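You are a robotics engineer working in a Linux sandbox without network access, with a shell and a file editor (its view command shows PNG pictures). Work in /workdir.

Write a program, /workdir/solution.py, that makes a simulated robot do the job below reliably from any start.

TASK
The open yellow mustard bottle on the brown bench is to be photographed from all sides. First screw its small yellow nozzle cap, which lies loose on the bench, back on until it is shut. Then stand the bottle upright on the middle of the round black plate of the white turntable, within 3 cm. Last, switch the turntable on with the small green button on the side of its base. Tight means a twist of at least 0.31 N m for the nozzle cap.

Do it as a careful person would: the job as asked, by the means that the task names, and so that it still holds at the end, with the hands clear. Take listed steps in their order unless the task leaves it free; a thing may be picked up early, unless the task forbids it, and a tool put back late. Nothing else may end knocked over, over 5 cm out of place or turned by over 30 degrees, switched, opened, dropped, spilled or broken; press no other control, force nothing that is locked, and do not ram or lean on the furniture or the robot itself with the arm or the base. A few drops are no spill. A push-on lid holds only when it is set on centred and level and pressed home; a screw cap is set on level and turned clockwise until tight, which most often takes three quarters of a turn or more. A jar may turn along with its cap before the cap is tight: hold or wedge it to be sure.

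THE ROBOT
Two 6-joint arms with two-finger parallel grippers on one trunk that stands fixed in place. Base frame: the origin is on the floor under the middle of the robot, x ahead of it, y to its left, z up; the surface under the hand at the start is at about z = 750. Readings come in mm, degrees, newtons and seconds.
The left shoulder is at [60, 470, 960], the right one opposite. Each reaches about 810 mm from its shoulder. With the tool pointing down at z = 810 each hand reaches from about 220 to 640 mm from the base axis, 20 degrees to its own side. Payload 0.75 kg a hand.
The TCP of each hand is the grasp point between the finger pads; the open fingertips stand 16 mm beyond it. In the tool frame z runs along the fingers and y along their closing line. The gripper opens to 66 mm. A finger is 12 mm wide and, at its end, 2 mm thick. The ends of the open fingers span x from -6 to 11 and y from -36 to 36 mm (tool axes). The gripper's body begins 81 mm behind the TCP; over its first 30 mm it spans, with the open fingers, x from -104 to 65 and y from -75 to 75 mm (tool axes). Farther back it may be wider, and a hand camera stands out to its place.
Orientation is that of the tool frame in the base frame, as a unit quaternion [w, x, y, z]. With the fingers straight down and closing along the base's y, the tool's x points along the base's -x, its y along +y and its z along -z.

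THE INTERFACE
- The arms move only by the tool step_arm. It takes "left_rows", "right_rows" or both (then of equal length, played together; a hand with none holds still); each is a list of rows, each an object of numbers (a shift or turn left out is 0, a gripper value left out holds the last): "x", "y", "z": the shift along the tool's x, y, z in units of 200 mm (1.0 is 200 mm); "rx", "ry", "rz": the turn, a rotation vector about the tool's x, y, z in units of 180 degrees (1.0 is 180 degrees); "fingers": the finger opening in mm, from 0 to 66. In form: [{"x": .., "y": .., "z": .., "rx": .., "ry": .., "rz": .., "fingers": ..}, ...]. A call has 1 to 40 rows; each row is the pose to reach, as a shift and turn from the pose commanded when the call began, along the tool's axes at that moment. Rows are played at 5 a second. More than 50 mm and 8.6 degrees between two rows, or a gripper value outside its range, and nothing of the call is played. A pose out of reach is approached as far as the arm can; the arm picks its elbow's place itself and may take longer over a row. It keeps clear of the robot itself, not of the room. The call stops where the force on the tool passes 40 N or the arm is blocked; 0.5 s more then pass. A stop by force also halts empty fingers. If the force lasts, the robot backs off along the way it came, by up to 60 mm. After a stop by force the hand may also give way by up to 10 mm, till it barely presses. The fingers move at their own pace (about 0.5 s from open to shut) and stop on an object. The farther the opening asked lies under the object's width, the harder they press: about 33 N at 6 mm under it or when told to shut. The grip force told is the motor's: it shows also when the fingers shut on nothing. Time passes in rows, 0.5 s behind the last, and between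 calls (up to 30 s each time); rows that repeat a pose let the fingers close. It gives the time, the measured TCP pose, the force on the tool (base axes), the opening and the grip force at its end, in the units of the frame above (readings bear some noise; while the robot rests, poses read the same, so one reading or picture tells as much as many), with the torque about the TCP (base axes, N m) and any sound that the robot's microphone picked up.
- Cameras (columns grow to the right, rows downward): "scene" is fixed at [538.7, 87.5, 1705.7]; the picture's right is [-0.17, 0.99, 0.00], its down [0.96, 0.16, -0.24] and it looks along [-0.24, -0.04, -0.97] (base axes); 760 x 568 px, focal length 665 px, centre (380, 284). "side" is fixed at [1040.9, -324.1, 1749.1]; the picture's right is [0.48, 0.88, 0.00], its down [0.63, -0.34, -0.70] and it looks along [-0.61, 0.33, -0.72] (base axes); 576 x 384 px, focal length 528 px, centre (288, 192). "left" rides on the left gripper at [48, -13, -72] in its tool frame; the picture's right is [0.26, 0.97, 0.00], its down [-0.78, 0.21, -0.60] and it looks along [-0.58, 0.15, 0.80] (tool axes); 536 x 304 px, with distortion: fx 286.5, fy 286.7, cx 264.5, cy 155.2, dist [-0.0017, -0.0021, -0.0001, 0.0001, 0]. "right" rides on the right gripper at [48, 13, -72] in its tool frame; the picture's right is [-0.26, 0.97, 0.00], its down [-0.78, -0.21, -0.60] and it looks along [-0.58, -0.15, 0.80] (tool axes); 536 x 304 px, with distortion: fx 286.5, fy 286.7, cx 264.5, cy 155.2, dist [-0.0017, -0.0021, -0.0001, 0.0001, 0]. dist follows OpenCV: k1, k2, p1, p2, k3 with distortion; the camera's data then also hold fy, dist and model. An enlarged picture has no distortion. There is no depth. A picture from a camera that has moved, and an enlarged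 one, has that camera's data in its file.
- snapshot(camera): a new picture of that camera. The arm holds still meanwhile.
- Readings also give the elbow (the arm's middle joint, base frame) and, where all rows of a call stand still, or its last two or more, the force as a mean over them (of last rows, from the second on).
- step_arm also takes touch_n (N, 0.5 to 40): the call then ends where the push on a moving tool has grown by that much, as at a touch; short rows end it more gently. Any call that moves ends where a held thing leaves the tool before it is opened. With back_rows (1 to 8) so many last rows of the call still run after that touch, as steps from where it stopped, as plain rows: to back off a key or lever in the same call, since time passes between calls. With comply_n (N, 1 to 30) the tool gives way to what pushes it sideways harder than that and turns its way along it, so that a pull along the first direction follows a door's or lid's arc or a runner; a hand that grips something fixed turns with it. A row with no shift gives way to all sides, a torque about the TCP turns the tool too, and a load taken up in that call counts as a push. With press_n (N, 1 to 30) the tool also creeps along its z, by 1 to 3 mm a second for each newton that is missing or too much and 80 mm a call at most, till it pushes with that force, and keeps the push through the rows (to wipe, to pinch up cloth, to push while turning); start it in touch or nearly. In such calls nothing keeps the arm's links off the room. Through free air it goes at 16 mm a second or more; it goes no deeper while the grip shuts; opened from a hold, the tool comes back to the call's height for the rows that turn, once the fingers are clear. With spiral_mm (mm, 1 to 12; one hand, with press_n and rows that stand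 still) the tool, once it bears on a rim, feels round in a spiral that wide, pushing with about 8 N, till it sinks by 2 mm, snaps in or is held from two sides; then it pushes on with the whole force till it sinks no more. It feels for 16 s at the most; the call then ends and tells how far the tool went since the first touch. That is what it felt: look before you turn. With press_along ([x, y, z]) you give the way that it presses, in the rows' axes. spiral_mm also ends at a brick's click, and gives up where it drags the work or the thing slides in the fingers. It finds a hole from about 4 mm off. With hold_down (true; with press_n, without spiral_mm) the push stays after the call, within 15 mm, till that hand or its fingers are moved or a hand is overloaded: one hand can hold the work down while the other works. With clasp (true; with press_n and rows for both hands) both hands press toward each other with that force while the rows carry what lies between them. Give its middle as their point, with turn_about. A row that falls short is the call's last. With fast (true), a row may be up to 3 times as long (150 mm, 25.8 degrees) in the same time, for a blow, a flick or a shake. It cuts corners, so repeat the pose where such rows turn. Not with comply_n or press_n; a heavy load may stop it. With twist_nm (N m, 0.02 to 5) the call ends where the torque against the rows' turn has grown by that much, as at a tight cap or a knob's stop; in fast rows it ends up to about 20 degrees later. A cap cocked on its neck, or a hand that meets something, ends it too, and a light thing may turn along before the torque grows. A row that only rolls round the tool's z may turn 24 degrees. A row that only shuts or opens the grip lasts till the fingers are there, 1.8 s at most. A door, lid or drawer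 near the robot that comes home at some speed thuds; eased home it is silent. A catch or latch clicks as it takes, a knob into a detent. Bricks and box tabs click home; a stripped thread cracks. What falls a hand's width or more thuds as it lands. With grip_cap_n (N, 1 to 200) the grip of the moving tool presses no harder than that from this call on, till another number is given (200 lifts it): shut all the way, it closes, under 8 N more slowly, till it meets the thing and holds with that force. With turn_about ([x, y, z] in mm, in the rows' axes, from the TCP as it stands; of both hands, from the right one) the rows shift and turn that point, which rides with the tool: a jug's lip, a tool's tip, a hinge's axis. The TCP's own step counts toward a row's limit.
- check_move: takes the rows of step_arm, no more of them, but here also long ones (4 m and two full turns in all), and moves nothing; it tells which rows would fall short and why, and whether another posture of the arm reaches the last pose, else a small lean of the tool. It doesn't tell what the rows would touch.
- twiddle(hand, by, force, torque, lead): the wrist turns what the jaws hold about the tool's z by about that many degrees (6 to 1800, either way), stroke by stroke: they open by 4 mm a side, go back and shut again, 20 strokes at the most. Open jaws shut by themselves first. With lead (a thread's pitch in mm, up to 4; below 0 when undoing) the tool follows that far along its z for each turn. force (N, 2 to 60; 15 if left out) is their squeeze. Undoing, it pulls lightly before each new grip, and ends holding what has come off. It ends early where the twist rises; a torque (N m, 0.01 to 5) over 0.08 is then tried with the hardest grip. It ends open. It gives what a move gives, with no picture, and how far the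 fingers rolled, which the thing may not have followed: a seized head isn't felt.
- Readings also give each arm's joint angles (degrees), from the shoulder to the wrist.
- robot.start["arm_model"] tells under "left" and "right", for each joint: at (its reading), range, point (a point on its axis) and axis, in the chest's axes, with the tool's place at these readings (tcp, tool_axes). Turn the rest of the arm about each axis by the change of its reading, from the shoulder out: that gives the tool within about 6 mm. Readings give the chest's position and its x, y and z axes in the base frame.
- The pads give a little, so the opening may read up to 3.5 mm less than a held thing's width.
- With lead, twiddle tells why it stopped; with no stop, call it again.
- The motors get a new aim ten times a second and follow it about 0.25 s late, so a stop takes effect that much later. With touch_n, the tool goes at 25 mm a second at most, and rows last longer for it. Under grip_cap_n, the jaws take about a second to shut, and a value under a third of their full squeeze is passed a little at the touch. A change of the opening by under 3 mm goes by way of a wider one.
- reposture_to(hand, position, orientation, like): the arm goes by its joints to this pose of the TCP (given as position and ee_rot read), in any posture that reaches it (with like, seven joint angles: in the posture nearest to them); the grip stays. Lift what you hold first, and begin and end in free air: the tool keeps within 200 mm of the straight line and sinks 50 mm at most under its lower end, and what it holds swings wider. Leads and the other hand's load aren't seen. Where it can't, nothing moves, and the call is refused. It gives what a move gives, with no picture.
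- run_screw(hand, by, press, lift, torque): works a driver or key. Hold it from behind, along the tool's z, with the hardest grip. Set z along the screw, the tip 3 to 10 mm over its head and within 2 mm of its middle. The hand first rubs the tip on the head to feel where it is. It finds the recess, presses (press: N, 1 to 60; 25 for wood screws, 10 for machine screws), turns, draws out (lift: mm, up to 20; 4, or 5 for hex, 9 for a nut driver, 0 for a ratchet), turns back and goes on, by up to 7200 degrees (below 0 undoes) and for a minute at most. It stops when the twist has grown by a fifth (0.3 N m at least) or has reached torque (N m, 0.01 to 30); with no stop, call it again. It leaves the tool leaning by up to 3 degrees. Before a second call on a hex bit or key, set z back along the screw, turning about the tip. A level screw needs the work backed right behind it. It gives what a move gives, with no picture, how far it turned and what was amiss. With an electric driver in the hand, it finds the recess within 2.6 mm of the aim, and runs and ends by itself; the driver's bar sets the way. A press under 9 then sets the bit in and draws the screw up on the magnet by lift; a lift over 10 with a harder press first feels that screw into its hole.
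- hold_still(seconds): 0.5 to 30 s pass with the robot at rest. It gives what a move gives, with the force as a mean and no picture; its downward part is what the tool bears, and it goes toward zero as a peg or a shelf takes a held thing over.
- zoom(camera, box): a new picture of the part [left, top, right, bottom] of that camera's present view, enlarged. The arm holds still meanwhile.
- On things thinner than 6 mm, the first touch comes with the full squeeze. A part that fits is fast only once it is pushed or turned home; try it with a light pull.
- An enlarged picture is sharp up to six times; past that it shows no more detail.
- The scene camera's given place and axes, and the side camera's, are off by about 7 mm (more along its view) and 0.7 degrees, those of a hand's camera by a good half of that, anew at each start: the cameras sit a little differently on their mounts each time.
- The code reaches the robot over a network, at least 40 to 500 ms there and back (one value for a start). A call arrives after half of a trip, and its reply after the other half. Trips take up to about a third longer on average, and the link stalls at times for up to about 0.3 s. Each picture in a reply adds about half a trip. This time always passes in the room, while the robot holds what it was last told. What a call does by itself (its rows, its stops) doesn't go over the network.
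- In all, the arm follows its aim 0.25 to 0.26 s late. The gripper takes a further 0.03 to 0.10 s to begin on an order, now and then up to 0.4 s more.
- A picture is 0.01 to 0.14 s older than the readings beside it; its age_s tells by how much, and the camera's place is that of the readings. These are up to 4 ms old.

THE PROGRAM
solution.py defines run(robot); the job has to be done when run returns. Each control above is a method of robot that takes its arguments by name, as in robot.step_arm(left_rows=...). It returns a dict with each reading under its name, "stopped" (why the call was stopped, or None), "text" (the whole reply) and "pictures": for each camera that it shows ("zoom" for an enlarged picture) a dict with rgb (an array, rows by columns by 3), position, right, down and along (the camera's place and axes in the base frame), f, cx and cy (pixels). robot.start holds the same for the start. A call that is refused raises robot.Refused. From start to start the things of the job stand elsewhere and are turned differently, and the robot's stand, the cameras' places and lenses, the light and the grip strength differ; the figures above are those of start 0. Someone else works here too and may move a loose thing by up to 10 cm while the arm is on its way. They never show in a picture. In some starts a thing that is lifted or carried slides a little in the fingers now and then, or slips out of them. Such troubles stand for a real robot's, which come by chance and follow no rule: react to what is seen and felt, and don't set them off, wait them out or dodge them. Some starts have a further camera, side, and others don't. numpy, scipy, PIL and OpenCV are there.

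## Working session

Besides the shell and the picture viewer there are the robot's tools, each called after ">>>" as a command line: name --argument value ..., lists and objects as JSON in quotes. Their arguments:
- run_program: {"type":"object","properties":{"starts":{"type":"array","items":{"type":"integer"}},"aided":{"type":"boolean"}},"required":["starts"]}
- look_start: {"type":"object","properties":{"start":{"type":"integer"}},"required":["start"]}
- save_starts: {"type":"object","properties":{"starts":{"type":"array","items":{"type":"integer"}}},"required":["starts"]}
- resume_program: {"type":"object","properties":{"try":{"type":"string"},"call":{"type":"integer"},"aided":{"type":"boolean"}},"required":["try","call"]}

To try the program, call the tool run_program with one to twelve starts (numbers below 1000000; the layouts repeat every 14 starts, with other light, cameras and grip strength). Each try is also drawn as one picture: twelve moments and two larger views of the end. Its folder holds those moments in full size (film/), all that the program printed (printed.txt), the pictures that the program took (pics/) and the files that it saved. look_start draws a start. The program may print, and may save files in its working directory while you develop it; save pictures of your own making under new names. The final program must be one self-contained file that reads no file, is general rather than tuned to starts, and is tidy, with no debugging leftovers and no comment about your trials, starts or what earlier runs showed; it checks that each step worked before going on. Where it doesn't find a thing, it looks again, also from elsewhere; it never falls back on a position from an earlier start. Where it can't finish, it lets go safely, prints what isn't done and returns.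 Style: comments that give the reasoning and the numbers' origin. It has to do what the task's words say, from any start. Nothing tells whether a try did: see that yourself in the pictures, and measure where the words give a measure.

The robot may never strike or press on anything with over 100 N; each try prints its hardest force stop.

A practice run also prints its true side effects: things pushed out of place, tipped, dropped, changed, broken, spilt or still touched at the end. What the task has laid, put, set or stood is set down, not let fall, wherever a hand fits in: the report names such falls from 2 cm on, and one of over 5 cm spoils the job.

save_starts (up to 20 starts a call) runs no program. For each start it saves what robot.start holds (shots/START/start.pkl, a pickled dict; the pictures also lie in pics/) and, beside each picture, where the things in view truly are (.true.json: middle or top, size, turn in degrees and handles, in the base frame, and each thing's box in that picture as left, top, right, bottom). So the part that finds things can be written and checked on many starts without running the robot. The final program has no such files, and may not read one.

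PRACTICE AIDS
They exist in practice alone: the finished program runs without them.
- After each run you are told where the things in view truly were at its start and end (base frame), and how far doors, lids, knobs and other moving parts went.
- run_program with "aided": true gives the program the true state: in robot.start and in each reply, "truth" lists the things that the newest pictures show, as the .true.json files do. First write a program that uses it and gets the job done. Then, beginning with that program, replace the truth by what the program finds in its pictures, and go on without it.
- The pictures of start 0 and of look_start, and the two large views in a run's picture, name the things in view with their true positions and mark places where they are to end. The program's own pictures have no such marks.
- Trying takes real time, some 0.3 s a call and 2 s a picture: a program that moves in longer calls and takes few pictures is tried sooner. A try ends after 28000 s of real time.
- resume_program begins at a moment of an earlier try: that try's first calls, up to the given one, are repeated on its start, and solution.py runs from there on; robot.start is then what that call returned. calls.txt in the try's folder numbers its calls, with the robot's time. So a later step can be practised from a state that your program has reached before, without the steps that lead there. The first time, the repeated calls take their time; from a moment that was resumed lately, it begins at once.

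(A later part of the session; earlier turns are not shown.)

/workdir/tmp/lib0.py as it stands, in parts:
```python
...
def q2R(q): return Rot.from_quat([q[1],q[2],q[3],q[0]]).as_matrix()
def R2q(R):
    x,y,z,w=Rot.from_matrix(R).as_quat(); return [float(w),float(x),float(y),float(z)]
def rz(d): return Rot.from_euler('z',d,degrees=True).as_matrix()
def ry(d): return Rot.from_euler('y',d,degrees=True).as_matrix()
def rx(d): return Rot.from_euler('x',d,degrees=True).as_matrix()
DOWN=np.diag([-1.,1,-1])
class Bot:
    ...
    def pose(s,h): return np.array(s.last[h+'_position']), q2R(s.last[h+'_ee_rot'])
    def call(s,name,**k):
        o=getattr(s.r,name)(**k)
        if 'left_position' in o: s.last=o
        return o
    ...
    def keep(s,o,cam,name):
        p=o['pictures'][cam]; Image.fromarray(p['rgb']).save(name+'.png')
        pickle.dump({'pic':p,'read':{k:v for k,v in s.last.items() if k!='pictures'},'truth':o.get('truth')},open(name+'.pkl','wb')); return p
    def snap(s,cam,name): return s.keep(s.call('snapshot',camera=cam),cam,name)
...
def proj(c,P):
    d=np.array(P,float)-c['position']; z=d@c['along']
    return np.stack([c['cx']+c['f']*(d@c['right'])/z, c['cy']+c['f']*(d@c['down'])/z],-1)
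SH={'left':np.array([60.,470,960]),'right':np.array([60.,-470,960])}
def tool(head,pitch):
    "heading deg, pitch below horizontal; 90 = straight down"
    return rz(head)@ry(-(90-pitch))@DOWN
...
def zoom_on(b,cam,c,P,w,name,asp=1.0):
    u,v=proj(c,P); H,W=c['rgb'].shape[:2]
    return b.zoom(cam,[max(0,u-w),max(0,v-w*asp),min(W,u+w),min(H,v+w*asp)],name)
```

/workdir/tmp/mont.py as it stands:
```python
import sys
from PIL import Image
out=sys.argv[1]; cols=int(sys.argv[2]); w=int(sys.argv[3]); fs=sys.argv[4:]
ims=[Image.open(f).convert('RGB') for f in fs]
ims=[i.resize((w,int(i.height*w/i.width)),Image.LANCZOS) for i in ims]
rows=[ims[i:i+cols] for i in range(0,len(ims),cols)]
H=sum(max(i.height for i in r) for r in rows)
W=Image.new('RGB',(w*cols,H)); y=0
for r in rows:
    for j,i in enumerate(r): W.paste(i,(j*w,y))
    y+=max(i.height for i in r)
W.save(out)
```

>>> run_program --starts '[0]' --aided true

```text
start 0: the program ran to its end; ended at 74 s after 69 calls; force stops 0; side effects: none; picture: runs/003_start0/film.png
truly, at the start (base frame, mm): mustard bottle middle [573.0, 27.0, 830.0], turned 180.0 degrees; photo turntable top [470.0, 200.0, 797.0], turned 0.0 degrees; turntable button middle [373.0, 142.0, 769.0], slid to -0.0 (shut 0.0, open 2.0); nozzle cap middle [400.0, -98.0, 767.0], turned 180.0 degrees; turntable plate middle [470.0, 200.0, 793.0], turned to -0.0 degrees (shut 0.0, open 90.0); photo turntable middle [470.0, 200.0, 768.0], turned -90.0 degrees; battery pack middle [576.0, 200.0, 769.0], turned -90.0 degrees; soup can middle [620.0, -198.0, 801.0], turned 180.0 degrees
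truly, at the end (base frame, mm): mustard bottle middle [573.0, 27.0, 830.0], turned 180.0 degrees; photo turntable top [470.0, 200.0, 797.0], turned 0.0 degrees; turntable button middle [373.0, 142.0, 769.0], slid to -0.0 (shut 0.0, open 2.0); nozzle cap middle [400.0, -98.0, 767.0], turned 180.0 degrees; soup can middle [620.0, -198.0, 801.0], turned 180.0 degrees; turntable plate middle [470.0, 200.0, 793.0], turned to -0.0 degrees (shut 0.0, open 90.0); photo turntable middle [470.0, 200.0, 768.0], turned -90.0 degrees; battery pack middle [576.0, 200.0, 769.0], turned -90.0 degrees
truly, parts that move: turntable button slides from 0 (shut) to 2 (open) mm: -0 at the start, -0 to -0 on the way, -0 at the end; turntable plate turns from 0 (shut) to 90 (open) degrees: -0 at the start, -0 to -0 on the way, -0 at the end
104.6, -0.2, 55.6, 47.8] op 65.8 None []
left -> [336. 170. 850.] err [-1.4  1.3  3.2] [ 0.1 -0.2  0.1] F [-11.9, 11.6, 0.2] T [-0.13, -0.21, -0.05] J [47.5, 19.8, 0.0, 104.5, -0.2, 55.6, 47.7] op 65.8 None []
left -> [338. 170. 850.] err [-1.1  1.3  3.8] [ 0.  -0.2  0.1] F [-11.3, 11.4, -0.1] T [-0.21, -0.27, 0.01] J [47.2, 20.0, 0.0, 104.1, -0.2, 55.8, 47.5] op 65.8 None []
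left -> [334. 170. 850.] err [2.1 0.2 3.6] [ 0.  -0.3  0.1] F [1.7, -2.2, 3.9] T [0.27, 0.14, -0.1] J [47.4, 20.0, 0.0, 104.1, -0.2, 55.8, 47.6] op 65.8 None []
left -> [330. 170. 850.] err [2.6 0.  1.2] [ 0.1 -0.1  0. ] F [5.9, -6.6, 1.3] T [0.31, 0.12, -0.06] J [47.8, 20.0, 0.0, 104.6, -0.2, 55.5, 47.9] op 65.8 None []
left -> [330. 172. 850.] err [ 1.2 -1.  -0.3] [0.2 0.  0. ] F [7.2, -8.5, 0.6] T [0.3, 0.13, -0.06] J [47.9, 20.0, 0.0, 105.1, -0.2, 55.1, 47.9] op 65.8 None []
left -> [330. 174. 850.] err [ 0.6 -0.1 -2.3] [0.3 0.2 0. ] F [8.0, -10.5, -1.7] T [0.29, 0.1, -0.01] J [47.7, 20.0, 0.0, 105.5, -0.2, 55.0, 47.7] op 65.8 None []
left -> [330. 176. 850.] err [ 0.4 -0.9 -3.1] [0.5 0.2 0. ] F [8.5, -10.6, -1.1] T [0.33, 0.13, -0.02] J [47.6, 20.0, 0.0, 105.7, -0.2, 54.9, 47.6] op 65.8 None []
left -> [330. 178. 850.] err [ 0.4  0.2 -5.1] [0.7 0.5 0. ] F [9.7, -12.0, -1.8] T [0.28, 0.17, -0.06] J [47.3, 19.9, 0.0, 106.2, -0.2, 54.7, 47.3] op 65.8 None []
left -> [330. 170. 850.] err [-0.6  3.4 -2.4] [0.5 0.2 0. ] F [-6.9, 8.4, -3.1] T [-0.17, -0.3, -0.08] J [47.8, 19.9, 0.0, 105.6, -0.2, 55.0, 47.8] op 65.8 None []
left -> [ 300  330 1080] err [-0.4 -0.5 -8.4] [0.3 0.9 0.1] F [-0.3, 0.6, -9.1] T [0.0, -0.27, 0.03] J [30.3, -14.7, 0.0, 103.5, 0.1, 92.2, 30.3] op 65.8 None []
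right -> [310 -98 900] err [-1.8 -4.3  4.9] [ 0.1  0.1 -0.2] F [-7.5, -11.2, 0.3] T [-0.29, 0.25, -0.02] J [55.9, 21.5, 0.0, 90.5, 0.2, 68.0, 56.0] op 65.9 None []
right -> [310 -98 790] err [3.1 2.4 8.2] [ 0.7 -0.5 -0.3] F [3.4, 3.1, 5.9] T [-0.29, 0.22, -0.03] J [55.9, 32.5, 0.0, 95.1, 0.1, 51.5, 56.1] op 65.9 None []
right -> [400 -98 830] err [-1.5  1.   3.9] [ 0.5 -0.1  0. ] F [-13.8, -12.3, -0.1] T [0.23, -0.24, -0.05] J [47.7, 37.7, 0.0, 77.3, 0.2, 64.6, 47.6] op 65.9 None []
right -> [ 380 -150  960] err [-0.3  3.  -8.1] [-0.5  0.8  0. ] F [9.9, 10.1, -1.7] T [0.29, -0.25, 0.0] J [45.2, 21.4, 0.0, 81.3, 0.3, 78.2, 45.1] op 65.9 None []
right -> [ 420 -100  900] err [-1.2 -3.4  3.9] [ 0.1  0.2 -0.3] F [-11.1, -12.1, 0.1] T [-0.35, 0.22, -0.01] J [46.0, 28.2, 0.0, 80.5, -1.1, 61.4, 6.8] op 65.9 None []
```

```bash
cd /workdir/runs/003_start0; cut -c1-150 printed.txt | sed -n 3,26p;  python3 ../../tmp/mont.py ../../tmp/v.png 2 760 cap0z.png cap1z.png bot0z.png btnz.png a_side_bottle.png a_scene_tt.png
```

```text
left -> [ 380  200 1000] err [-2.1  2.7  2.4] [0.1 0.1 0.2] F [-13.2, 11.3, -4.7] T [0.08, 0.33, -0.02] J [40.0, 11.6, 0.0, 86.0, 0.0, 82.6, 40.2] op 
left -> [380 200 930] err [ 1.1 -0.8  7.1] [-0.5 -0.6  0.2] F [3.7, -2.0, 6.5] T [0.11, 0.29, 0.01] J [40.1, 14.7, 0.0, 94.4, 0.0, 70.1, 40.3] op 65.8
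left -> [ 380  200 1000] err [ -0.6   0.7 -13.2] [1.1 1.4 0.2] F [-0.7, 0.7, -9.1] T [-0.3, -0.19, 0.04] J [40.1, 13.7, 0.0, 86.1, 0.0, 82.1, 40.3] op
left -> [400 240 960] err [ 0.2 -1.9 -5.5] [ 0.5  0.6 -0. ] F [13.3, -10.2, 1.4] T [0.18, 0.25, 0.03] J [34.3, 13.2, 0.0, 93.1, 0.0, 74.5, 4.2] op 65.
left -> [420 280 960] err [ 1.2 -1.1 -8. ] [ 0.3  1.2 -0. ] F [11.8, -7.6, -2.1] T [-0.03, -0.31, -0.01] J [27.8, 13.0, 0.0, 93.9, 0.2, 74.2, -32.3] o
left -> [400 160 960] err [-1.4  1.8  2.3] [ 0.   0.  -0.1] F [-15.5, 13.5, -5.3] T [-0.32, -0.16, 0.03] J [42.3, 21.1, 0.0, 79.7, 0.1, 79.2, 72.1] op
left -> [330 200 900] err [ 1.  -0.8 -6.9] [1.  0.7 0.5] F [12.9, -12.4, -1.9] T [0.19, 0.32, 0.08] J [45.1, 13.0, 0.0, 106.2, -0.2, 62.1, 45.6] op 65
left -> [330 200 900] err [-1.6  1.   3.1] [-0.2 -0.5  0. ] F [-12.8, 10.3, -2.0] T [-0.11, -0.36, 0.02] J [40.1, 17.5, 0.0, 98.6, 9.8, 75.2, 36.6] op
left -> [350 250 930] err [ 1.2 -2.7 -6.3] [ 0.2  0.7 -0. ] F [14.4, -11.1, -2.1] T [-0.3, -0.22, 0.1] J [36.7, 13.5, 0.0, 99.7, 1.3, 77.6, 6.3] op 65
left -> [420 200 930] err [-2.1  2.5  2.7] [0.  0.3 0. ] F [-11.8, 11.2, -0.9] T [0.14, 0.31, 0.13] J [41.0, 13.7, 0.0, 98.1, -11.3, 57.5, 46.2] op 65
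left -> [330 170 850] err [ 3.7 -1.2  8.6] [-0.3 -0.7  0.2] F [2.6, -2.5, 6.0] T [0.22, 0.05, -0.06] J [47.9, 19.1, 0.0, 104.5, -0.3, 55.7, 48.1] op 6
left -> [330. 170. 852.] err [ 3.1 -1.2  5.6] [-0.3 -0.6  0.1] F [0.8, -0.2, 3.6] T [0.0, -0.15, -0.09] J [47.9, 19.1, 0.0, 104.6, -0.2, 55.7, 48.1] o
left -> [330. 170. 854.] err [ 2.6 -0.8  3.4] [-0.2 -0.5  0.1] F [1.5, -0.7, 1.0] T [-0.21, -0.28, -0.09] J [47.9, 19.1, 0.0, 104.6, -0.2, 55.8, 48.1]
left -> [330. 170. 856.] err [1.9 0.3 1.3] [ 0.  -0.2  0.1] F [0.8, 0.2, -0.2] T [-0.17, -0.31, -0.06] J [47.9, 19.1, 0.0, 104.6, -0.2, 56.0, 48.1] op
left -> [330. 170. 858.] err [ 0.6  1.2 -0.5] [0.5 0.  0.1] F [-1.5, 2.5, -2.0] T [-0.2, -0.28, -0.05] J [47.9, 19.1, 0.0, 104.6, -0.2, 56.5, 48.1] op
left -> [330. 170. 860.] err [ 0.2  1.6 -2.4] [0.5 0.1 0.1] F [-1.4, 2.3, -3.1] T [-0.19, -0.31, -0.07] J [47.9, 19.1, 0.0, 104.6, -0.2, 56.7, 48.1] o
left -> [330. 170. 862.] err [-0.7  2.8 -4.2] [0.8 0.3 0.1] F [-5.5, 5.7, -5.3] T [-0.17, -0.3, -0.05] J [47.9, 19.1, 0.0, 104.6, -0.2, 57.2, 48.1] op
left -> [330. 170. 865.] err [-1.2  3.4 -6.5] [1.  0.6 0.1] F [-2.3, 3.9, -6.2] T [-0.21, -0.29, -0.05] J [47.9, 19.1, 0.0, 104.4, -0.2, 57.7, 48.1] o
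left -> [330. 170. 860.] err [-0.2  1.6 -1.3] [0.6 0.3 0.1] F [1.9, -1.8, -0.4] T [0.31, 0.15, -0.05] J [48.0, 19.1, 0.0, 104.4, -0.2, 57.2, 48.1] op 
left -> [330. 170. 855.] err [ 1.9 -0.6  3.5] [ 0.  -0.3  0.1] F [3.4, -3.9, 3.6] T [0.31, 0.17, -0.05] J [48.0, 19.1, 0.0, 104.4, -0.2, 56.3, 48.1] o
left -> [330. 170. 850.] err [ 2.6 -1.3  7.6] [-0.3 -0.6  0.1] F [2.6, -2.6, 5.6] T [0.27, 0.17, -0.03] J [48.0, 19.1, 0.0, 104.6, -0.2, 55.6, 48.1] o
left -> [332. 170. 850.] err [ 0.6 -0.6  6.2] [-0.2 -0.5  0.1] F [-3.4, 4.2, 3.5] T [0.02, -0.1, 0.02] J [47.9, 19.3, 0.0, 104.6, -0.2, 55.6, 48.1] op
left -> [334. 170. 850.] err [-0.5  0.8  4. ] [ 0.  -0.3  0.1] F [-7.3, 7.9, 0.8] T [-0.01, -0.11, -0.04] J [47.7, 19.6, 0.0, 104.6, -0.2, 55.6, 47.8]
left -> [336. 170. 850.] err [-1.4  1.3  3.2] [ 0.1 -0.2  0.1] F [-11.9, 11.6, 0.2] T [-0.13, -0.21, -0.05] J [47.5, 19.8, 0.0, 104.5, -0.2, 55.6, 47.
```

View /workdir/tmp/v.png

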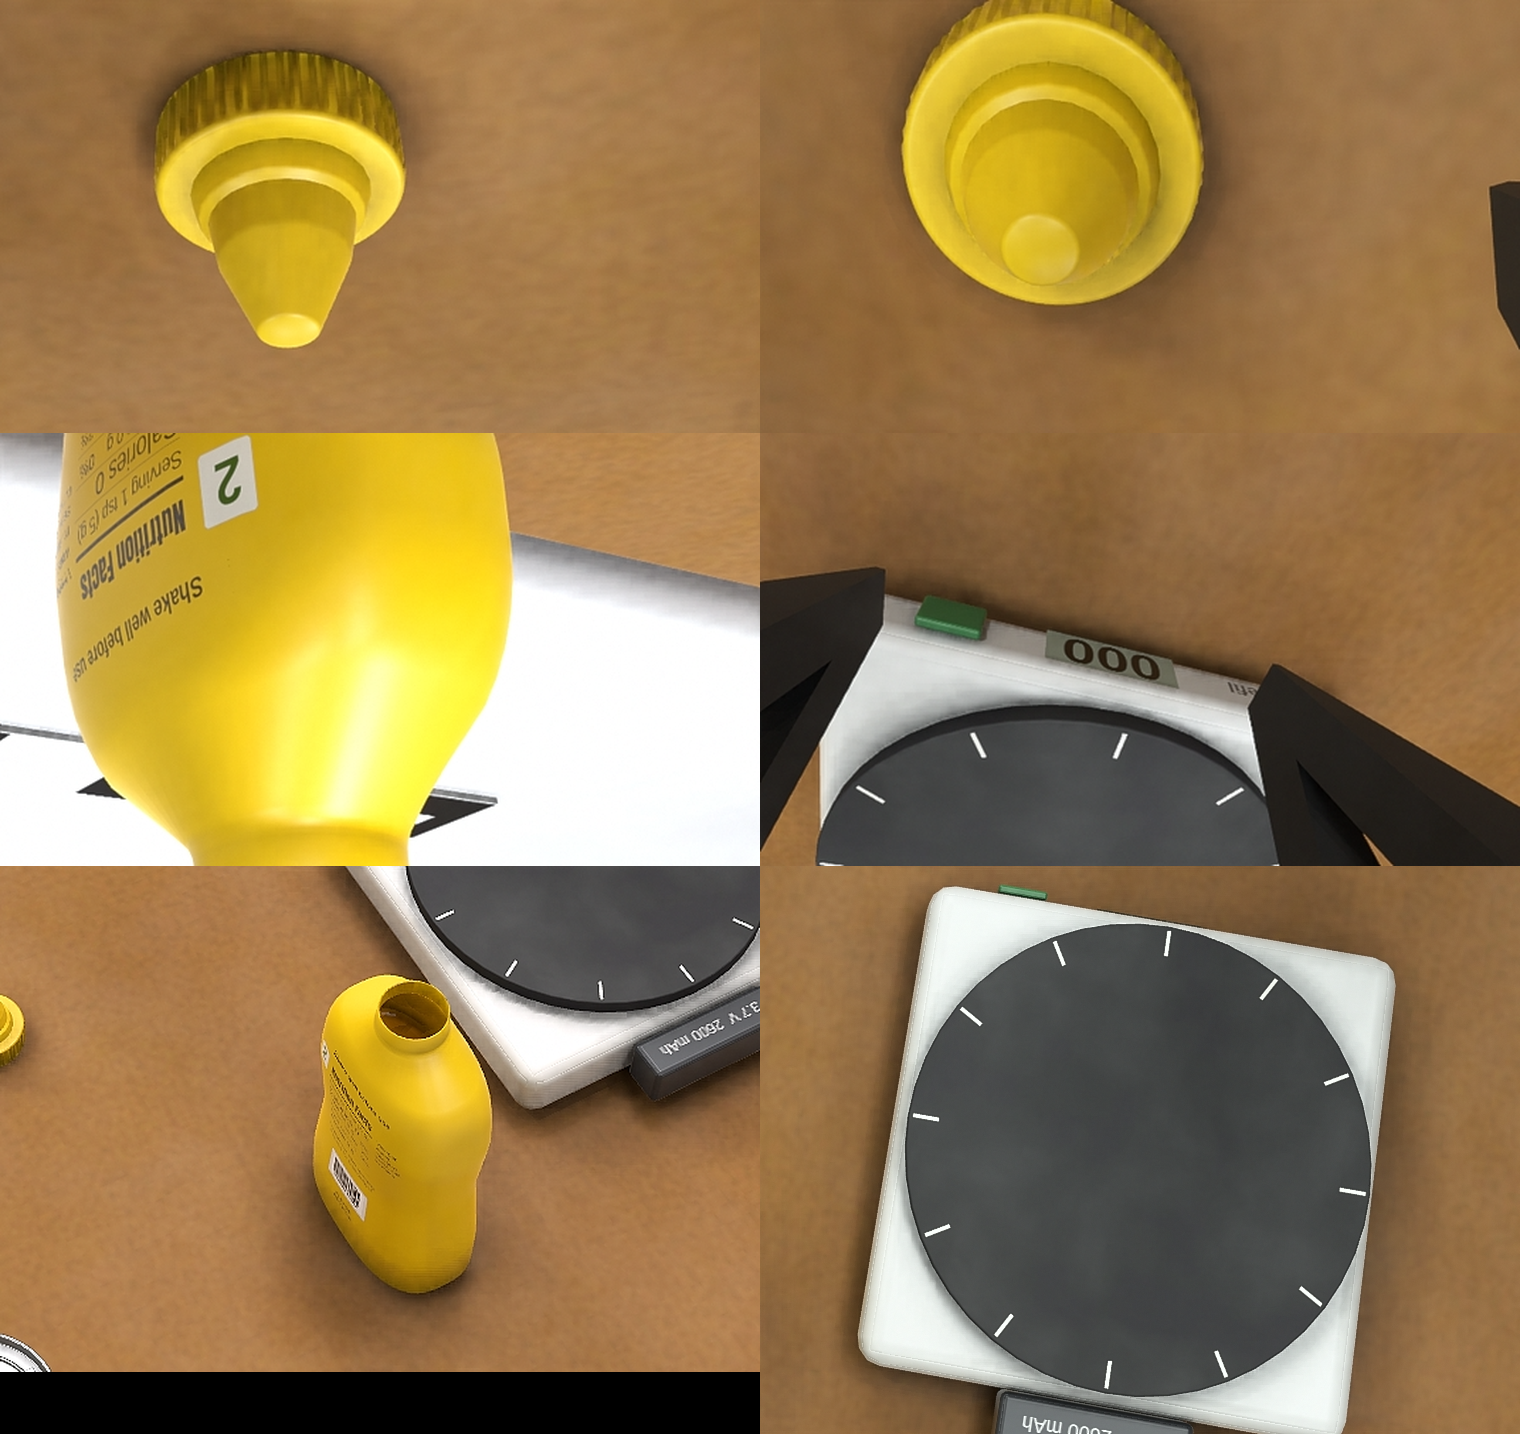

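```bash
cd /workdir; cat > tmp/an1.py <<'E'
import sys; sys.path.insert(0,'tmp')
from lib0 import *
from scipy.optimize import least_squares
def load(f): return pickle.load(open(f,'rb'))
def Rc(c): return np.stack([c['right'],c['down'],c['along']],1)
def onplane(c,uv,z):
    d=np.c_[(uv[:,0]-c['cx'])/c['f'],(uv[:,1]-c['cy'])/c['f'],np.ones(len(uv))]@Rc(c).T
    return c['position']+d*((z-c['position'][2])/d[:,2])[:,None]
def ticks(rgb):
    g=cv2.cvtColor(rgb,cv2.COLOR_RGB2GRAY).astype(np.float32)
    k=cv2.getStructuringElement(cv2.MORPH_ELLIPSE,(9,9))
    op=cv2.morphologyEx(g,cv2.MORPH_OPEN,k); th=g-op
    m=((th>45)&(op<110)).astype(np.uint8)
    n,l,st,ce=cv2.connectedComponentsWithStats(m)
    out=[]
    for i in range(1,n):
        if st[i,4]<4: continue
        mm=cv2.dilate((l==i).astype(np.uint8),np.ones((3,3)))>0
        ys,xs=np.nonzero(mm); w=th[mm]
        out.append([(xs*w).sum()/w.sum()+.5,(ys*w).sum()/w.sum()+.5])
    return np.array(out)
if __name__=='__main__':
    c=load('runs/003_start0/a_scene_tt.pkl')['pic']
    P=onplane(c,ticks(c['rgb']),797); 
    d=P[:,:2]-[470,200]; r=np.hypot(*d.T); P=P[abs(r-85)<15]; m=P.mean(0); d=P-m; print(m,np.round(np.hypot(d[:,0],d[:,1]),1),np.round(np.degrees(np.arctan2(d[:,1],d[:,0])),1))
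    print(onplane(c,np.array([[905-760,1140-866],[1371-760,1180-866],[1135-760,923-866],[1135-760,1396-866]],float),797)-m)
    RT=np.hypot(d[:,0],d[:,1]).mean()
    a=np.radians(np.arange(12)*30); T=np.c_[470+RT*np.cos(a),200+RT*np.sin(a),797+0*a]
    for k in range(11):
        D=load(f'runs/003_start0/L{k:02d}.pkl'); c=D['pic']; uv=ticks(c['rgb'])
        def cam(x):
            R=Rot.from_rotvec(x[3:],degrees=True).as_matrix()
            return dict(c,position=c['position']+x[:3],right=R@c['right'],down=R@c['down'],along=R@c['along'])
        best=None
        for r0 in [(i,j) for i in(-4,-2,0,2,4) for j in(-4,-2,0,2,4)]:
            x=np.r_[0,0,0,r0,0.]
            for gate in (15,8,3,2):
                pr=proj(cam(x),T); dd=np.linalg.norm(pr[:,None]-uv[None],axis=2); j=dd.argmin(1); ok=dd.min(1)<gate
                if ok.sum()<4: break
                s=least_squares(lambda x:np.r_[(proj(cam(x),T[ok])-uv[j[ok]]).ravel(),x*0.003],x,loss='soft_l1',f_scale=.5); x=s.x
            else:
                if best is None or (ok.sum(),-s.cost)>best[0]: best=((ok.sum(),-s.cost),x)
        x=best[1]; cc=cam(x); Rt=q2R(D['read']['left_ee_rot']); p=np.array(D['read']['left_position'])
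        dR=Rot.from_rotvec(x[3:],degrees=True).as_matrix()
        tcp=cc['position']+dR@(p-c['position'])
        print(k,best[0][0],round(best[0][1],2),'dcam',np.round(x[:3],1),'drot',np.round(x[3:],1),'dtcp',np.round(tcp-p,1),D['read']['left_joint angles'])
E
python3 tmp/an1.py
```

```text
[482.38929687 202.18116191 797.        ] [99.9 92.8 93.2 89.7 90.9 84.6 86.2 84.9 78.5 80.2 73.  74.3 70.  70.4
 85.8 83.7 82.5] [-177.6 -177.9 -151.6  155.5 -125.2  127.7  -97.8   97.9   98.   -68.6
   65.9  -37.2   31.6   -3.4  -17.   -11.3    5.2]
[[-1.92754682e+00 -9.19538815e+01  0.00000000e+00]
 [-1.63846350e+01  8.40863376e+01  0.00000000e+00]
 [-9.85896161e+01 -1.70109896e+01  0.00000000e+00]
 [ 7.61479128e+01  6.64634733e+00 -1.13686838e-13]]
0 9 -1.39 dcam [ 1.2 -2.9 -6.4] drot [1.4 0.8 0.7] dtcp [ 0.  -0.5 -6.7] [40.0, 11.6, 0.0, 86.0, 0.0, 82.6, 40.2]
1 10 -0.13 dcam [ 0.1  1.8 -6.6] drot [0.5 0.5 0.5] dtcp [-0.6  2.9 -6.9] [40.1, 14.7, 0.0, 94.4, 0.0, 70.1, 40.3]
2 9 -1.76 dcam [ 8.8 -5.8 -4.6] drot [2.1 2.5 1. ] dtcp [ 5.4 -2.3 -5.9] [40.1, 13.7, 0.0, 86.1, 0.0, 82.1, 40.3]
3 9 -0.04 dcam [ 0.1  2.3 -6.3] drot [0.2 0.7 0.5] dtcp [-0.7  3.  -7. ] [34.3, 13.2, 0.0, 93.1, 0.0, 74.5, 4.2]
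4 10 -0.16 dcam [ 1.1  2.1 -5.9] drot [0.2 1.1 0.5] dtcp [-0.   2.6 -6.6] [27.8, 13.0, 0.0, 93.9, 0.2, 74.2, -32.3]
5 9 -0.44 dcam [-0.4  2.2 -6.6] drot [0.5 0.4 0.4] dtcp [-1.1  3.  -6.5] [42.3, 21.1, 0.0, 79.7, 0.1, 79.2, 72.1]
6 10 -0.07 dcam [-0.3  2.2 -6.8] drot [0.6 0.5 0.6] dtcp [-1.1  3.4 -7.1] [45.1, 13.0, 0.0, 106.2, -0.2, 62.1, 45.6]
7 8 -0.69 dcam [-1.9  1.8 -5. ] drot [0.5 0.7 0.4] dtcp [-3.   2.8 -5.2] [40.1, 17.5, 0.0, 98.6, 9.8, 75.2, 36.6]
8 12 -0.18 dcam [-0.9  3.2 -5.4] drot [0.4 0.8 0.5] dtcp [-1.9  4.  -5.9] [36.7, 13.5, 0.0, 99.7, 1.3, 77.6, 6.3]
9 6 -0.02 dcam [ 2.4  1.4 -6.5] drot [0.6 0.5 0.7] dtcp [ 1.7  2.8 -7. ] [41.0, 13.7, 0.0, 98.1, -11.3, 57.5, 46.2]
10 10 -0.79 dcam [ 0.3  2.2 -6.8] drot [0.6 0.5 0.5] dtcp [-0.5  3.4 -7.1] [47.9, 19.1, 0.0, 104.5, -0.3, 55.7, 48.1]
```

```bash
cd /workdir; cat >> tmp/lib0.py <<'E'
L1=np.hypot(300,60); L2=300.; L3=200.
def Ry(a): return ry(a)
def fk(h,q):
    s=-1 if h=='left' else 1
    A=rz(s*q[0]); e=SH[h]+A@ry(q[1])@np.array([0,0,1.])*0
    return e
E
cat > tmp/an2.py <<'E'
import sys; sys.path.insert(0,'tmp')
from lib0 import *
s=pickle.load(open('shots/0/start.pkl','rb'))
for st in (0,1,2,5):
  s=pickle.load(open(f'shots/{st}/start.pkl','rb'))
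  for h in SH:
    m=s['arm_model'][h]; P=np.array(m['point']); q=m['at']
    u=P[3]-P[1]; f=P[5]-P[3]; t=np.array(m['tcp'])-P[5]
    el=lambda v:np.degrees(np.arctan2(v[2],np.hypot(v[0],v[1])))
    print(h,q,np.round([np.linalg.norm(u),np.linalg.norm(f),np.linalg.norm(t)],1),'head',round(np.degrees(np.arctan2(f[1],f[0])),2),'up el+q2',round(el(u)+q[1],2),'fore el+q2+q4',round(el(f)+q[1]+q[3],2), np.round(np.array(m['tcp'])+s['chest position']-s[h+'_position'],1), np.round(t/200-np.array(m['tool_axes'][2]),4))
E
python3 tmp/an2.py
```

```text
left [41.57, 11.26, 0.0, 79.8, -0.02, 89.7, 41.44] [305.8 300.  199.7] head -41.57 up el+q2 78.78 fore el+q2+q4 89.99 [0.2 0.3 0.1] [ 0.     -0.0001  0.0014]
right [53.79, 26.13, 0.0, 61.71, 0.06, 92.99, 53.76] [305.9 300.  199.8] head 53.79 up el+q2 78.77 fore el+q2+q4 90.0 [0.2 0.1 0.2] [-0.0003 -0.0003  0.0009]
left [61.64, 26.01, 0.01, 51.34, 0.09, 103.5, 61.58] [305.9 300.  199.7] head -61.65 up el+q2 78.77 fore el+q2+q4 90.0 [-0.1  0.1  0.2] [-0.0004  0.0003  0.0014]
right [38.27, -2.47, 0.0, 90.53, -0.04, 92.56, 38.19] [305.9 300.  199.8] head 38.27 up el+q2 78.77 fore el+q2+q4 90.01 [0.3 0.  0. ] [-0.0008  0.0001  0.0009]
left [60.58, 17.99, 0.0, 62.53, 0.09, 100.29, 60.51] [305.8 300.  199.7] head -60.57 up el+q2 78.76 fore el+q2+q4 90.0 [ 0.2 -0.1  0.1] [-0.0004 -0.0001  0.0014]
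right [49.77, 4.51, 0.0, 79.05, 0.14, 97.16, 49.69] [305.9 300.  199.7] head 49.78 up el+q2 78.78 fore el+q2+q4 89.99 [ 0.4 -0.1 -0.1] [-0.0003  0.      0.0014]
left [59.62, 9.29, 0.0, 70.77, 0.01, 100.59, 59.54] [305.8 300.  199.7] head -59.62 up el+q2 78.77 fore el+q2+q4 90.0 [-0.3  0.2  0.1] [-0.0004 -0.0003  0.0014]
right [52.63, 20.5, 0.0, 65.59, 0.03, 94.64, 52.52] [305.8 300.1 199.7] head 52.63 up el+q2 78.77 fore el+q2+q4 90.01 [-0.1  0.1  0.1] [-0.0006 -0.0001  0.0014]
```

```bash
cd /workdir; python3 - <<'E'
s=open('tmp/lib0.py').read()
s=s[:s.index("L1=np.hypot(300,60)")]
s+='''
L1,L2,L3=305.9,300.,199.7
SG={'left':-1,'right':1}
M=np.array([[0,0,1.],[0,1,0],[-1,0,0]])
def fk(h,q,all=False):
    s=SG[h]; A=rz(s*q[0]); e=SH[h]+A@ry(q[1]-78.77)[:,0]*L1
    B=A@ry(q[1]+q[2]-90); w=e+B[:,0]*L2
    R=B@rx(s*q[3])@ry(q[4])@rx(s*q[5])@M
    return (w+R[:,2]*L3,R)
def ik(h,p,R,near=None):
    s=SG[h]; w=np.array(p,float)-R[:,2]*L3-SH[h]; r=np.hypot(w[0],w[1]); d=np.linalg.norm(w)
    c=(d*d-L1*L1-L2*L2)/(2*L1*L2)
    if abs(c)>1: return None
    bend=np.arccos(c); up=np.degrees(np.arctan2(w[2],r)+np.arctan2(L2*np.sin(bend),L1+L2*np.cos(bend)))
    q1=s*np.degrees(np.arctan2(w[1],w[0])); q2=78.77-up; q3=np.degrees(bend)+11.23
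    W=(rz(s*q1)@ry(q2+q3-90)).T@R@M.T
    a,b,c=Rot.from_matrix(W).as_euler('XYX',degrees=True)
    wrap=lambda x:(x+180)%360-180
    sols=[np.array([q1,q2,q3,s*a,b,s*c]),np.array([q1,q2,q3,s*wrap(a+180),-b,s*wrap(c+180)])]
    return min(sols,key=lambda q:abs(q[3]-(0 if near is None else near[3])))
def joints(o,h):
    j=o[h+'_joint angles']; return np.array([j[0],j[1],j[3],j[4],j[5],j[6]])
def like(q): return [float(x) for x in (q[0],q[1],0,q[2],q[3],q[4],q[5])]
def jac(h,q):
    p,R=fk(h,q); J=np.zeros((6,6))
    for i in range(6):
        d=np.zeros(6); d[i]=.01; p2,R2=fk(h,q+d)
        J[:,i]=np.r_[(p2-p)/1000,Rot.from_matrix(R2@R.T).as_rotvec()]/np.radians(.01)
    return J
class Bot3(Bot2):
    def q(s,h): return ik(h,*s.pose(h),near=joints(s.last,h))
    def rep(s,h,p,R):
        q=ik(h,p,R); o=s.call('reposture_to',hand=h,position=[float(x) for x in p],orientation=R2q(R),like=like(q)); s.cmd[h]=(np.array(p,float),R); s.rec(h,'rep'); return o
    def tau(s,h): return jac(h,s.q(h)).T@np.r_[s.last[h+'_contact_force'],s.last[h+'_wrist_torque']]
    def rec(s,h,tag):
        qc=ik(h,*s.cmd[h],near=joints(s.last,h)); q=s.q(h)
        s.log.append((tag,h,qc,q,s.tau(h),s.last['time']))
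        print(tag,h[0],'lag',np.round(qc-q,2),'tau',np.round(s.tau(h),2),'err',np.round(s.pose(h)[0]-s.cmd[h][0],1),s.last['stopped'] or '')
    def mv(s,h,p,R,fingers=None,step=40,ang=8,hold=0,tag='mv',**k):
        rows=s.rows(h,p,R,fingers,step,ang); rows+= [rows[-1]]*hold
        o=s.call('step_arm',**{h+'_rows':rows},**k); s.rec(h,tag); return o
np.set_printoptions(suppress=True,linewidth=200)
'''
open('tmp/lib0.py','w').write(s)
E
cat > tmp/e3.py <<'E'
def run(robot):
    b=Bot3(robot); h='right'
    o=b.rep('left',[300,330,1080],DOWN); print(o['text'][:200])
    p0=np.array([340,-100,1000.]); b.rep(h,p0,DOWN); q0=ik(h,p0,DOWN)
    b.call('hold_still',seconds=1); b.rec(h,'still')
    for d in (3,0,-3,0,1,-1,.5,0):
        b.mv(h,*fk(h,q0+d),tag=f'all{d}',hold=1)
    b.call('hold_still',seconds=3); b.rec(h,'still')
    for d in (3,0,-3,0):
        b.mv(h,*fk(h,q0+d),tag=f'slow{d}',step=3,ang=1,hold=1)
    pickle.dump(b.log,open('log.pkl','wb'))
E
cat tmp/lib0.py tmp/e3.py > solution.py
```

```text
(no output)
```

>>> run_program --starts '[7,6]' --aided true

```text
start 7: the program ran to its end; ended at 36 s after 16 calls; force stops 0; side effects: none; picture: runs/004_start7/film.png
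truly, at the start (base frame, mm): mustard bottle middle [391.0, -55.0, 830.0], turned 180.0 degrees; photo turntable top [470.0, 150.0, 797.0], turned 0.0 degrees; turntable button middle [373.0, 92.0, 769.0], slid to -0.0 (shut 0.0, open 2.0); nozzle cap middle [287.0, -180.0, 767.0], turned 180.0 degrees; turntable plate middle [470.0, 150.0, 793.0], turned to -0.0 degrees (shut 0.0, open 90.0); soup can middle [507.0, -280.0, 801.0], turned 180.0 degrees; photo turntable middle [470.0, 150.0, 768.0], turned -90.0 degrees; battery pack middle [576.0, 150.0, 769.0], turned -90.0 degrees
truly, at the end (base frame, mm): mustard bottle middle [391.0, -55.0, 830.0], turned 180.0 degrees; photo turntable top [470.0, 150.0, 797.0], turned 0.0 degrees; turntable button middle [373.0, 92.0, 769.0], slid to -0.0 (shut 0.0, open 2.0); nozzle cap middle [287.0, -180.0, 767.0], turned 180.0 degrees; soup can middle [507.0, -280.0, 801.0], turned 180.0 degrees; turntable plate middle [470.0, 150.0, 793.0], turned to -0.0 degrees (shut 0.0, open 90.0); photo turntable middle [470.0, 150.0, 768.0], turned -90.0 degrees; battery pack middle [576.0, 150.0, 769.0], turned -90.0 degrees
truly, parts that move: turntable button slides from 0 (shut) to 2 (open) mm: -0 at the start, -0 to -0 on the way, -0 at the end; turntable plate turns from 0 (shut) to 90 (open) degrees: -0 at the start, -0 to -0 on the way, -0 at the end
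rep l lag [-0.16 -1.51  0.11 -0.05 -0.03 -0.16] tau [-0.04  0.23 -3.86  0.02 -2.18 -0.01] err [ 2.4 -2.5 -6.8] 
time: 1.5
left_position: [302.4, 327.5, 1073.2]
left_ee_rot: [-0.011, 0.0, 1.0, 0.006]
left_contact_force: [11.4, -6.5, 5.9]
left_wrist_torque: [0.16, 0.38, -0.01]
left_opening: 65.9
left_finger_force
rep r lag [ 0.13 -0.01 -1.07  0.17 -0.09  0.23] tau [-0.43  1.7   5.33 -0.32  3.7  -0.04] err [-1.4 -4.5 -5.6] 
still r lag [ 0.14 -0.16 -0.84  0.1  -0.08  0.25] tau [-0.42  0.98  4.6  -0.28  3.46 -0.01] err [-0.9 -3.6 -5.6] 
all3 r lag [ 0.08  0.02 -0.19  0.07  0.4   0.01] tau [-0.62 -1.65 -1.47 -0.4  -0.45 -0.03] err [ 1. -0. -1.] 
all0 r lag [-0.15 -2.52 -0.08 -0.34 -0.95 -0.35] tau [0.01 3.06 1.86 0.15 0.12 0.04] err [ -3.3  -0.4 -20.7] 
all-3 r lag [-0.3  -2.54 -0.07 -0.12 -0.71 -0.33] tau [0.16 3.16 2.02 0.23 0.34 0.01] err [ -1.9   2.3 -22.1] 
all0 r lag [-0.26 -0.32  0.61  0.28 -0.08 -0.28] tau [-0.59 -2.37 -1.99 -0.33 -0.68  0.  ] err [0.4 2.5 0.6] 
all1 r lag [-0.14 -0.39  0.73  0.13 -0.23  0.03] tau [-0.15 -1.79 -1.79 -0.22 -0.71 -0.06] err [0.8 2.2 0.5] 
all-1 r lag [ 0.02 -2.03 -0.74 -0.3  -0.56  0.2 ] tau [ 0.35  2.81  1.23  0.3  -0.2   0.05] err [ -2.7  -1.9 -20.6] 
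all0.5 r lag [-0.14 -0.54 -0.69  0.23  0.39 -0.  ] tau [-0.47 -1.22 -3.12 -0.32 -2.16 -0.09] err [-0.9 -0.7 -7.9] 
all0 r lag [-0.27 -1.06 -0.94 -0.07 -0.2  -0.16] tau [0.2  2.29 3.43 0.2  1.62 0.03] err [ -4.2  -1.5 -13.4] 
still r lag [-0.21 -0.97 -0.89 -0.11 -0.09 -0.09] tau [0.01 1.71 2.38 0.09 1.07 0.04] err [ -3.6  -1.3 -12.4] 
slow3 r lag [ 0.06 -0.47 -0.18  0.21  0.27  0.09] tau [-0.3  -0.57  1.09 -0.33  0.91 -0.05] err [ 1.  -0.5 -4.7] 
slow0 r lag [-0.15 -2.53 -0.49  0.01 -0.42 -0.15] tau [ 0.35  2.95  1.56  0.11 -0.02  0.  ] err [ -2.2  -1.  -22.9] 
slow-3 r lag [ 0.02 -2.62 -0.36 -0.06 -0.41 -0.26] tau [ 0.61  3.15  1.44  0.2  -0.15 -0.02] err [  0.3   0.5 -24.3] 
slow0 r lag [ 0.18 -0.19 -0.18  0.23  0.26 -0.06] tau [-0.17 -1.51 -0.65 -0.22  0.16 -0.03] err [ 2.  -1.1 -2.5]

start 6: the program ran to its end; ended at 36 s after 16 calls; force stops 0; side effects: none; picture: runs/004_start6/film.png
truly, at the start (base frame, mm): mustard bottle middle [389.0, -147.0, 830.0], turned 180.0 degrees; photo turntable top [470.0, 150.0, 797.0], turned 0.0 degrees; turntable button middle [373.0, 92.0, 769.0], slid to -0.0 (shut 0.0, open 2.0); nozzle cap middle [400.0, -245.0, 767.0], turned 180.0 degrees; turntable plate middle [470.0, 150.0, 793.0], turned to -0.0 degrees (shut 0.0, open 90.0); photo turntable middle [470.0, 150.0, 768.0], turned -90.0 degrees; battery pack middle [576.0, 150.0, 769.0], turned -90.0 degrees; soup can middle [620.0, -345.0, 801.0], turned 180.0 degrees
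truly, at the end (base frame, mm): mustard bottle middle [389.0, -147.0, 830.0], turned 180.0 degrees; photo turntable top [470.0, 150.0, 797.0], turned 0.0 degrees; turntable button middle [373.0, 92.0, 769.0], slid to -0.0 (shut 0.0, open 2.0); nozzle cap middle [400.0, -245.0, 767.0], turned 180.0 degrees; turntable plate middle [470.0, 150.0, 793.0], turned to -0.0 degrees (shut 0.0, open 90.0); photo turntable middle [470.0, 150.0, 768.0], turned -90.0 degrees; battery pack middle [576.0, 150.0, 769.0], turned -90.0 degrees; soup can middle [620.0, -345.0, 801.0], turned 180.0 degrees
truly, parts that move: turntable button slides from 0 (shut) to 2 (open) mm: -0 at the start, -0 to -0 on the way, -0 at the end; turntable plate turns from 0 (shut) to 90 (open) degrees: -0 at the start, -0 to -0 on the way, -0 at the end
rep l lag [-0.34 -1.59  0.03  0.09 -0.09 -0.34] tau [ 0.4   0.05 -4.11  0.29 -2.25  0.03] err [ 1.9 -2.7 -7.6] 
time: 1.5
left_position: [301.9, 327.3, 1072.4]
left_ee_rot: [-0.012, 0.0, 1.0, 0.008]
left_contact_force: [10.7, -8.1, 6.5]
left_wrist_torque: [0.2, 0.32, 0.03]
left_opening: 66.1
left_finger_force: 
rep r lag [ 0.27  0.06 -1.27 -0.15  0.09  0.28] tau [-0.28  2.1   5.99 -0.24  3.95 -0.05] err [-1.5 -4.7 -6.1] 
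still r lag [ 0.21 -0.2  -0.82 -0.13  0.06  0.22] tau [-0.28  1.59  5.67 -0.2   3.92 -0.03] err [-0.7 -3.  -5.9] 
all3 r lag [ 0.23  0.15 -0.36  0.18  0.34  0.37] tau [-0.14 -2.42 -2.45 -0.14 -0.91 -0.05] err [ 1.7 -1.6 -0.8] 
all0 r lag [-0.14 -2.16 -1.37 -0.18 -0.04 -0.12] tau [0.8  3.94 2.92 0.48 0.48 0.01] err [ -4.1  -2.6 -24.4] 
all-3 r lag [-0.34 -2.65 -0.66 -0.31 -0.33 -0.39] tau [0.63 3.76 2.96 0.44 0.79 0.03] err [ -3.1   2.5 -26.2] 
all0 r lag [-0.12 -0.26  0.12  0.41  0.17 -0.26] tau [-0.06 -3.21 -2.83 -0.14 -0.8  -0.02] err [ 1.1  0.7 -1.5] 
all1 r lag [-0.08 -0.19  0.04  0.13  0.25 -0.13] tau [-0.27 -2.25 -1.99 -0.19 -0.71 -0.02] err [ 0.5  1.  -1.4] 
all-1 r lag [-0.14 -2.18 -1.77 -0.09  0.35 -0.22] tau [ 0.04  3.74  1.96  0.14 -0.06  0.02] err [ -3.6  -2.2 -27.2] 
all0.5 r lag [ 0.09 -0.55 -0.96  0.03  0.95  0.13] tau [-0.24 -1.38 -3.91 -0.12 -2.77 -0.03] err [ 0.5 -0.7 -9.4] 
all0 r lag [-0.17 -1.14 -1.21 -0.25  0.01 -0.15] tau [0.33 2.06 2.36 0.24 0.99 0.03] err [ -4.2  -1.9 -15.4] 
still r lag [-0.08 -1.06 -1.18 -0.29  0.15 -0.05] tau [0.51 1.31 1.72 0.33 0.84 0.07] err [ -3.4  -1.8 -14.6] 
slow3 r lag [ 0.11 -0.32  0.12 -0.06  0.2  -0.07] tau [-0.18 -1.23 -0.61 -0.21 -0.14  0.  ] err [ 1.2  0.7 -2. ] 
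slow0 r lag [-0.09 -2.59 -0.49 -0.08 -0.42 -0.08] tau [-0.23  3.3   1.62  0.05 -0.11  0.03] err [ -2.1  -1.1 -23.4] 
slow-3 r lag [-0.16 -2.69 -0.33 -0.07 -0.54 -0.21] tau [ 0.52  3.04  1.12  0.31 -0.37  0.04] err [ -1.    1.3 -24.8] 
slow0 r lag [ 0.24 -0.3   0.    0.    0.3   0.24] tau [-0.47 -2.6  -2.25 -0.29 -0.69 -0.02] err [ 2.3 -0.2 -2.4]
```

```bash
cd /workdir; cat >> tmp/lib0.py <<'E'
BAND=np.array([0.35,1.8,1.1,0.3,0.6,0.35])
class Bot4(Bot3):
    def __init__(s,robot):
        super().__init__(robot); s.mid={h:np.zeros(6) for h in SH}; s.verbose=False
    def qc(s,h): return ik(h,*s.cmd[h],near=joints(s.last,h))
    def rec(s,h,tag):
        if s.verbose: super().rec(h,tag)
    def learn(s,h,q0):
        q=s.q(h); lag=s.qc(h)-q; m=s.mid[h]; d=q-q0
        m=np.where(abs(d)>0.3,lag-np.sign(d)*BAND/2,m)
        s.mid[h]=np.clip(m,lag-BAND/2,lag+BAND/2)
    def go(s,h,p,R,tol=1.0,atol=0.5,n=8,fingers=None,step=30,tag='go'):
        p=np.array(p,float); qt=ik(h,p,R,near=joints(s.last,h))
        for i in range(n):
            q0=s.q(h); e=qt-q0; qc=s.qc(h)
            lever=np.linalg.norm(jac(h,q0)[:3],axis=0)*17.45
            need=(abs(e)*lever>tol*0.4)|(abs(e)>atol*0.5)
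            qn=np.where(need,qt+s.mid[h]+np.sign(e)*BAND/2,qc)
            s.mv(h,*fk(h,qn),fingers=fingers,step=step if i==0 else 8,hold=1); s.learn(h,q0)
            p1,R1=s.pose(h); ea=Rot.from_matrix(R1@R.T).as_rotvec(degrees=True)
            if s.last['stopped'] or (np.linalg.norm(p1-p)<tol and np.linalg.norm(ea)<atol): break
        print(tag,h[0],np.round(p,1),'n',i+1,'err',np.round(p1-p,1),np.round(ea,1),'F',s.last[h+'_contact_force'],s.last['stopped'] or '')
    def grip(s,h,w,**k):
        o=s.call('step_arm',**{h+'_rows':[{'fingers':w}]*4},**k); print('grip',w,o[h+'_opening'],o[h+'_finger_force'],o['stopped']); return o
    def truth(s,cam,name,show=('nozzle cap','mustard bottle')):
        o=s.call('snapshot',camera=cam); s.keep(o,cam,name); T={}
        for t in o['truth']:
            T.setdefault(t['name'],t)
            if t['name'] in show: print('   T',name,{k:v for k,v in t.items() if k not in('size',)})
        return T
    def say(s,h):
        o=s.last; ex=[l for l in o['text'].split('\n') if not l.startswith(('left','right','chest','time'))]
        print('   ',h[0],o[h+'_position'],'j',o[h+'_joint angles'][4:],'F',o[h+'_contact_force'],'T',o[h+'_wrist_torque'],'op',o[h+'_opening'],o['stopped'],ex)
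E
cat > tmp/e4.py <<'E'
def run(robot):
    b=Bot4(robot); h='right'
    T={t['name']:t for t in robot.start['truth']}
    cap=np.array(T['nozzle cap']['centre']); bot=np.array(T['mustard bottle']['centre'])
    b.mv('left',[300,330,1080],DOWN)
    R=tool(40,90)
    b.go(h,[cap[0],cap[1],950],R,tol=5)
    b.go(h,[cap[0],cap[1],830],R); c=b.snap(h,'cap0'); zoom_on(b,h,c,cap,70,'cap0z',0.8)
    b.go(h,[cap[0],cap[1],795],R); c=b.snap(h,'cap1'); zoom_on(b,h,c,cap,90,'cap1z',0.8)
    b.go(h,[cap[0],cap[1],775],R); c=b.snap(h,'cap2'); zoom_on(b,h,c,cap,110,'cap2z',0.8)
    b.grip(h,0); b.truth(h,'cap3')
    b.go(h,[cap[0],cap[1],960],R,tol=3); b.truth(h,'cap4')
    b.go(h,[bot[0],bot[1],990],R); b.truth(h,'hov0')
    b.go(h,[bot[0],bot[1],960],R); b.truth(h,'hov1')
E
cat tmp/lib0.py tmp/e4.py > solution.py
```

```text
(no output)
```

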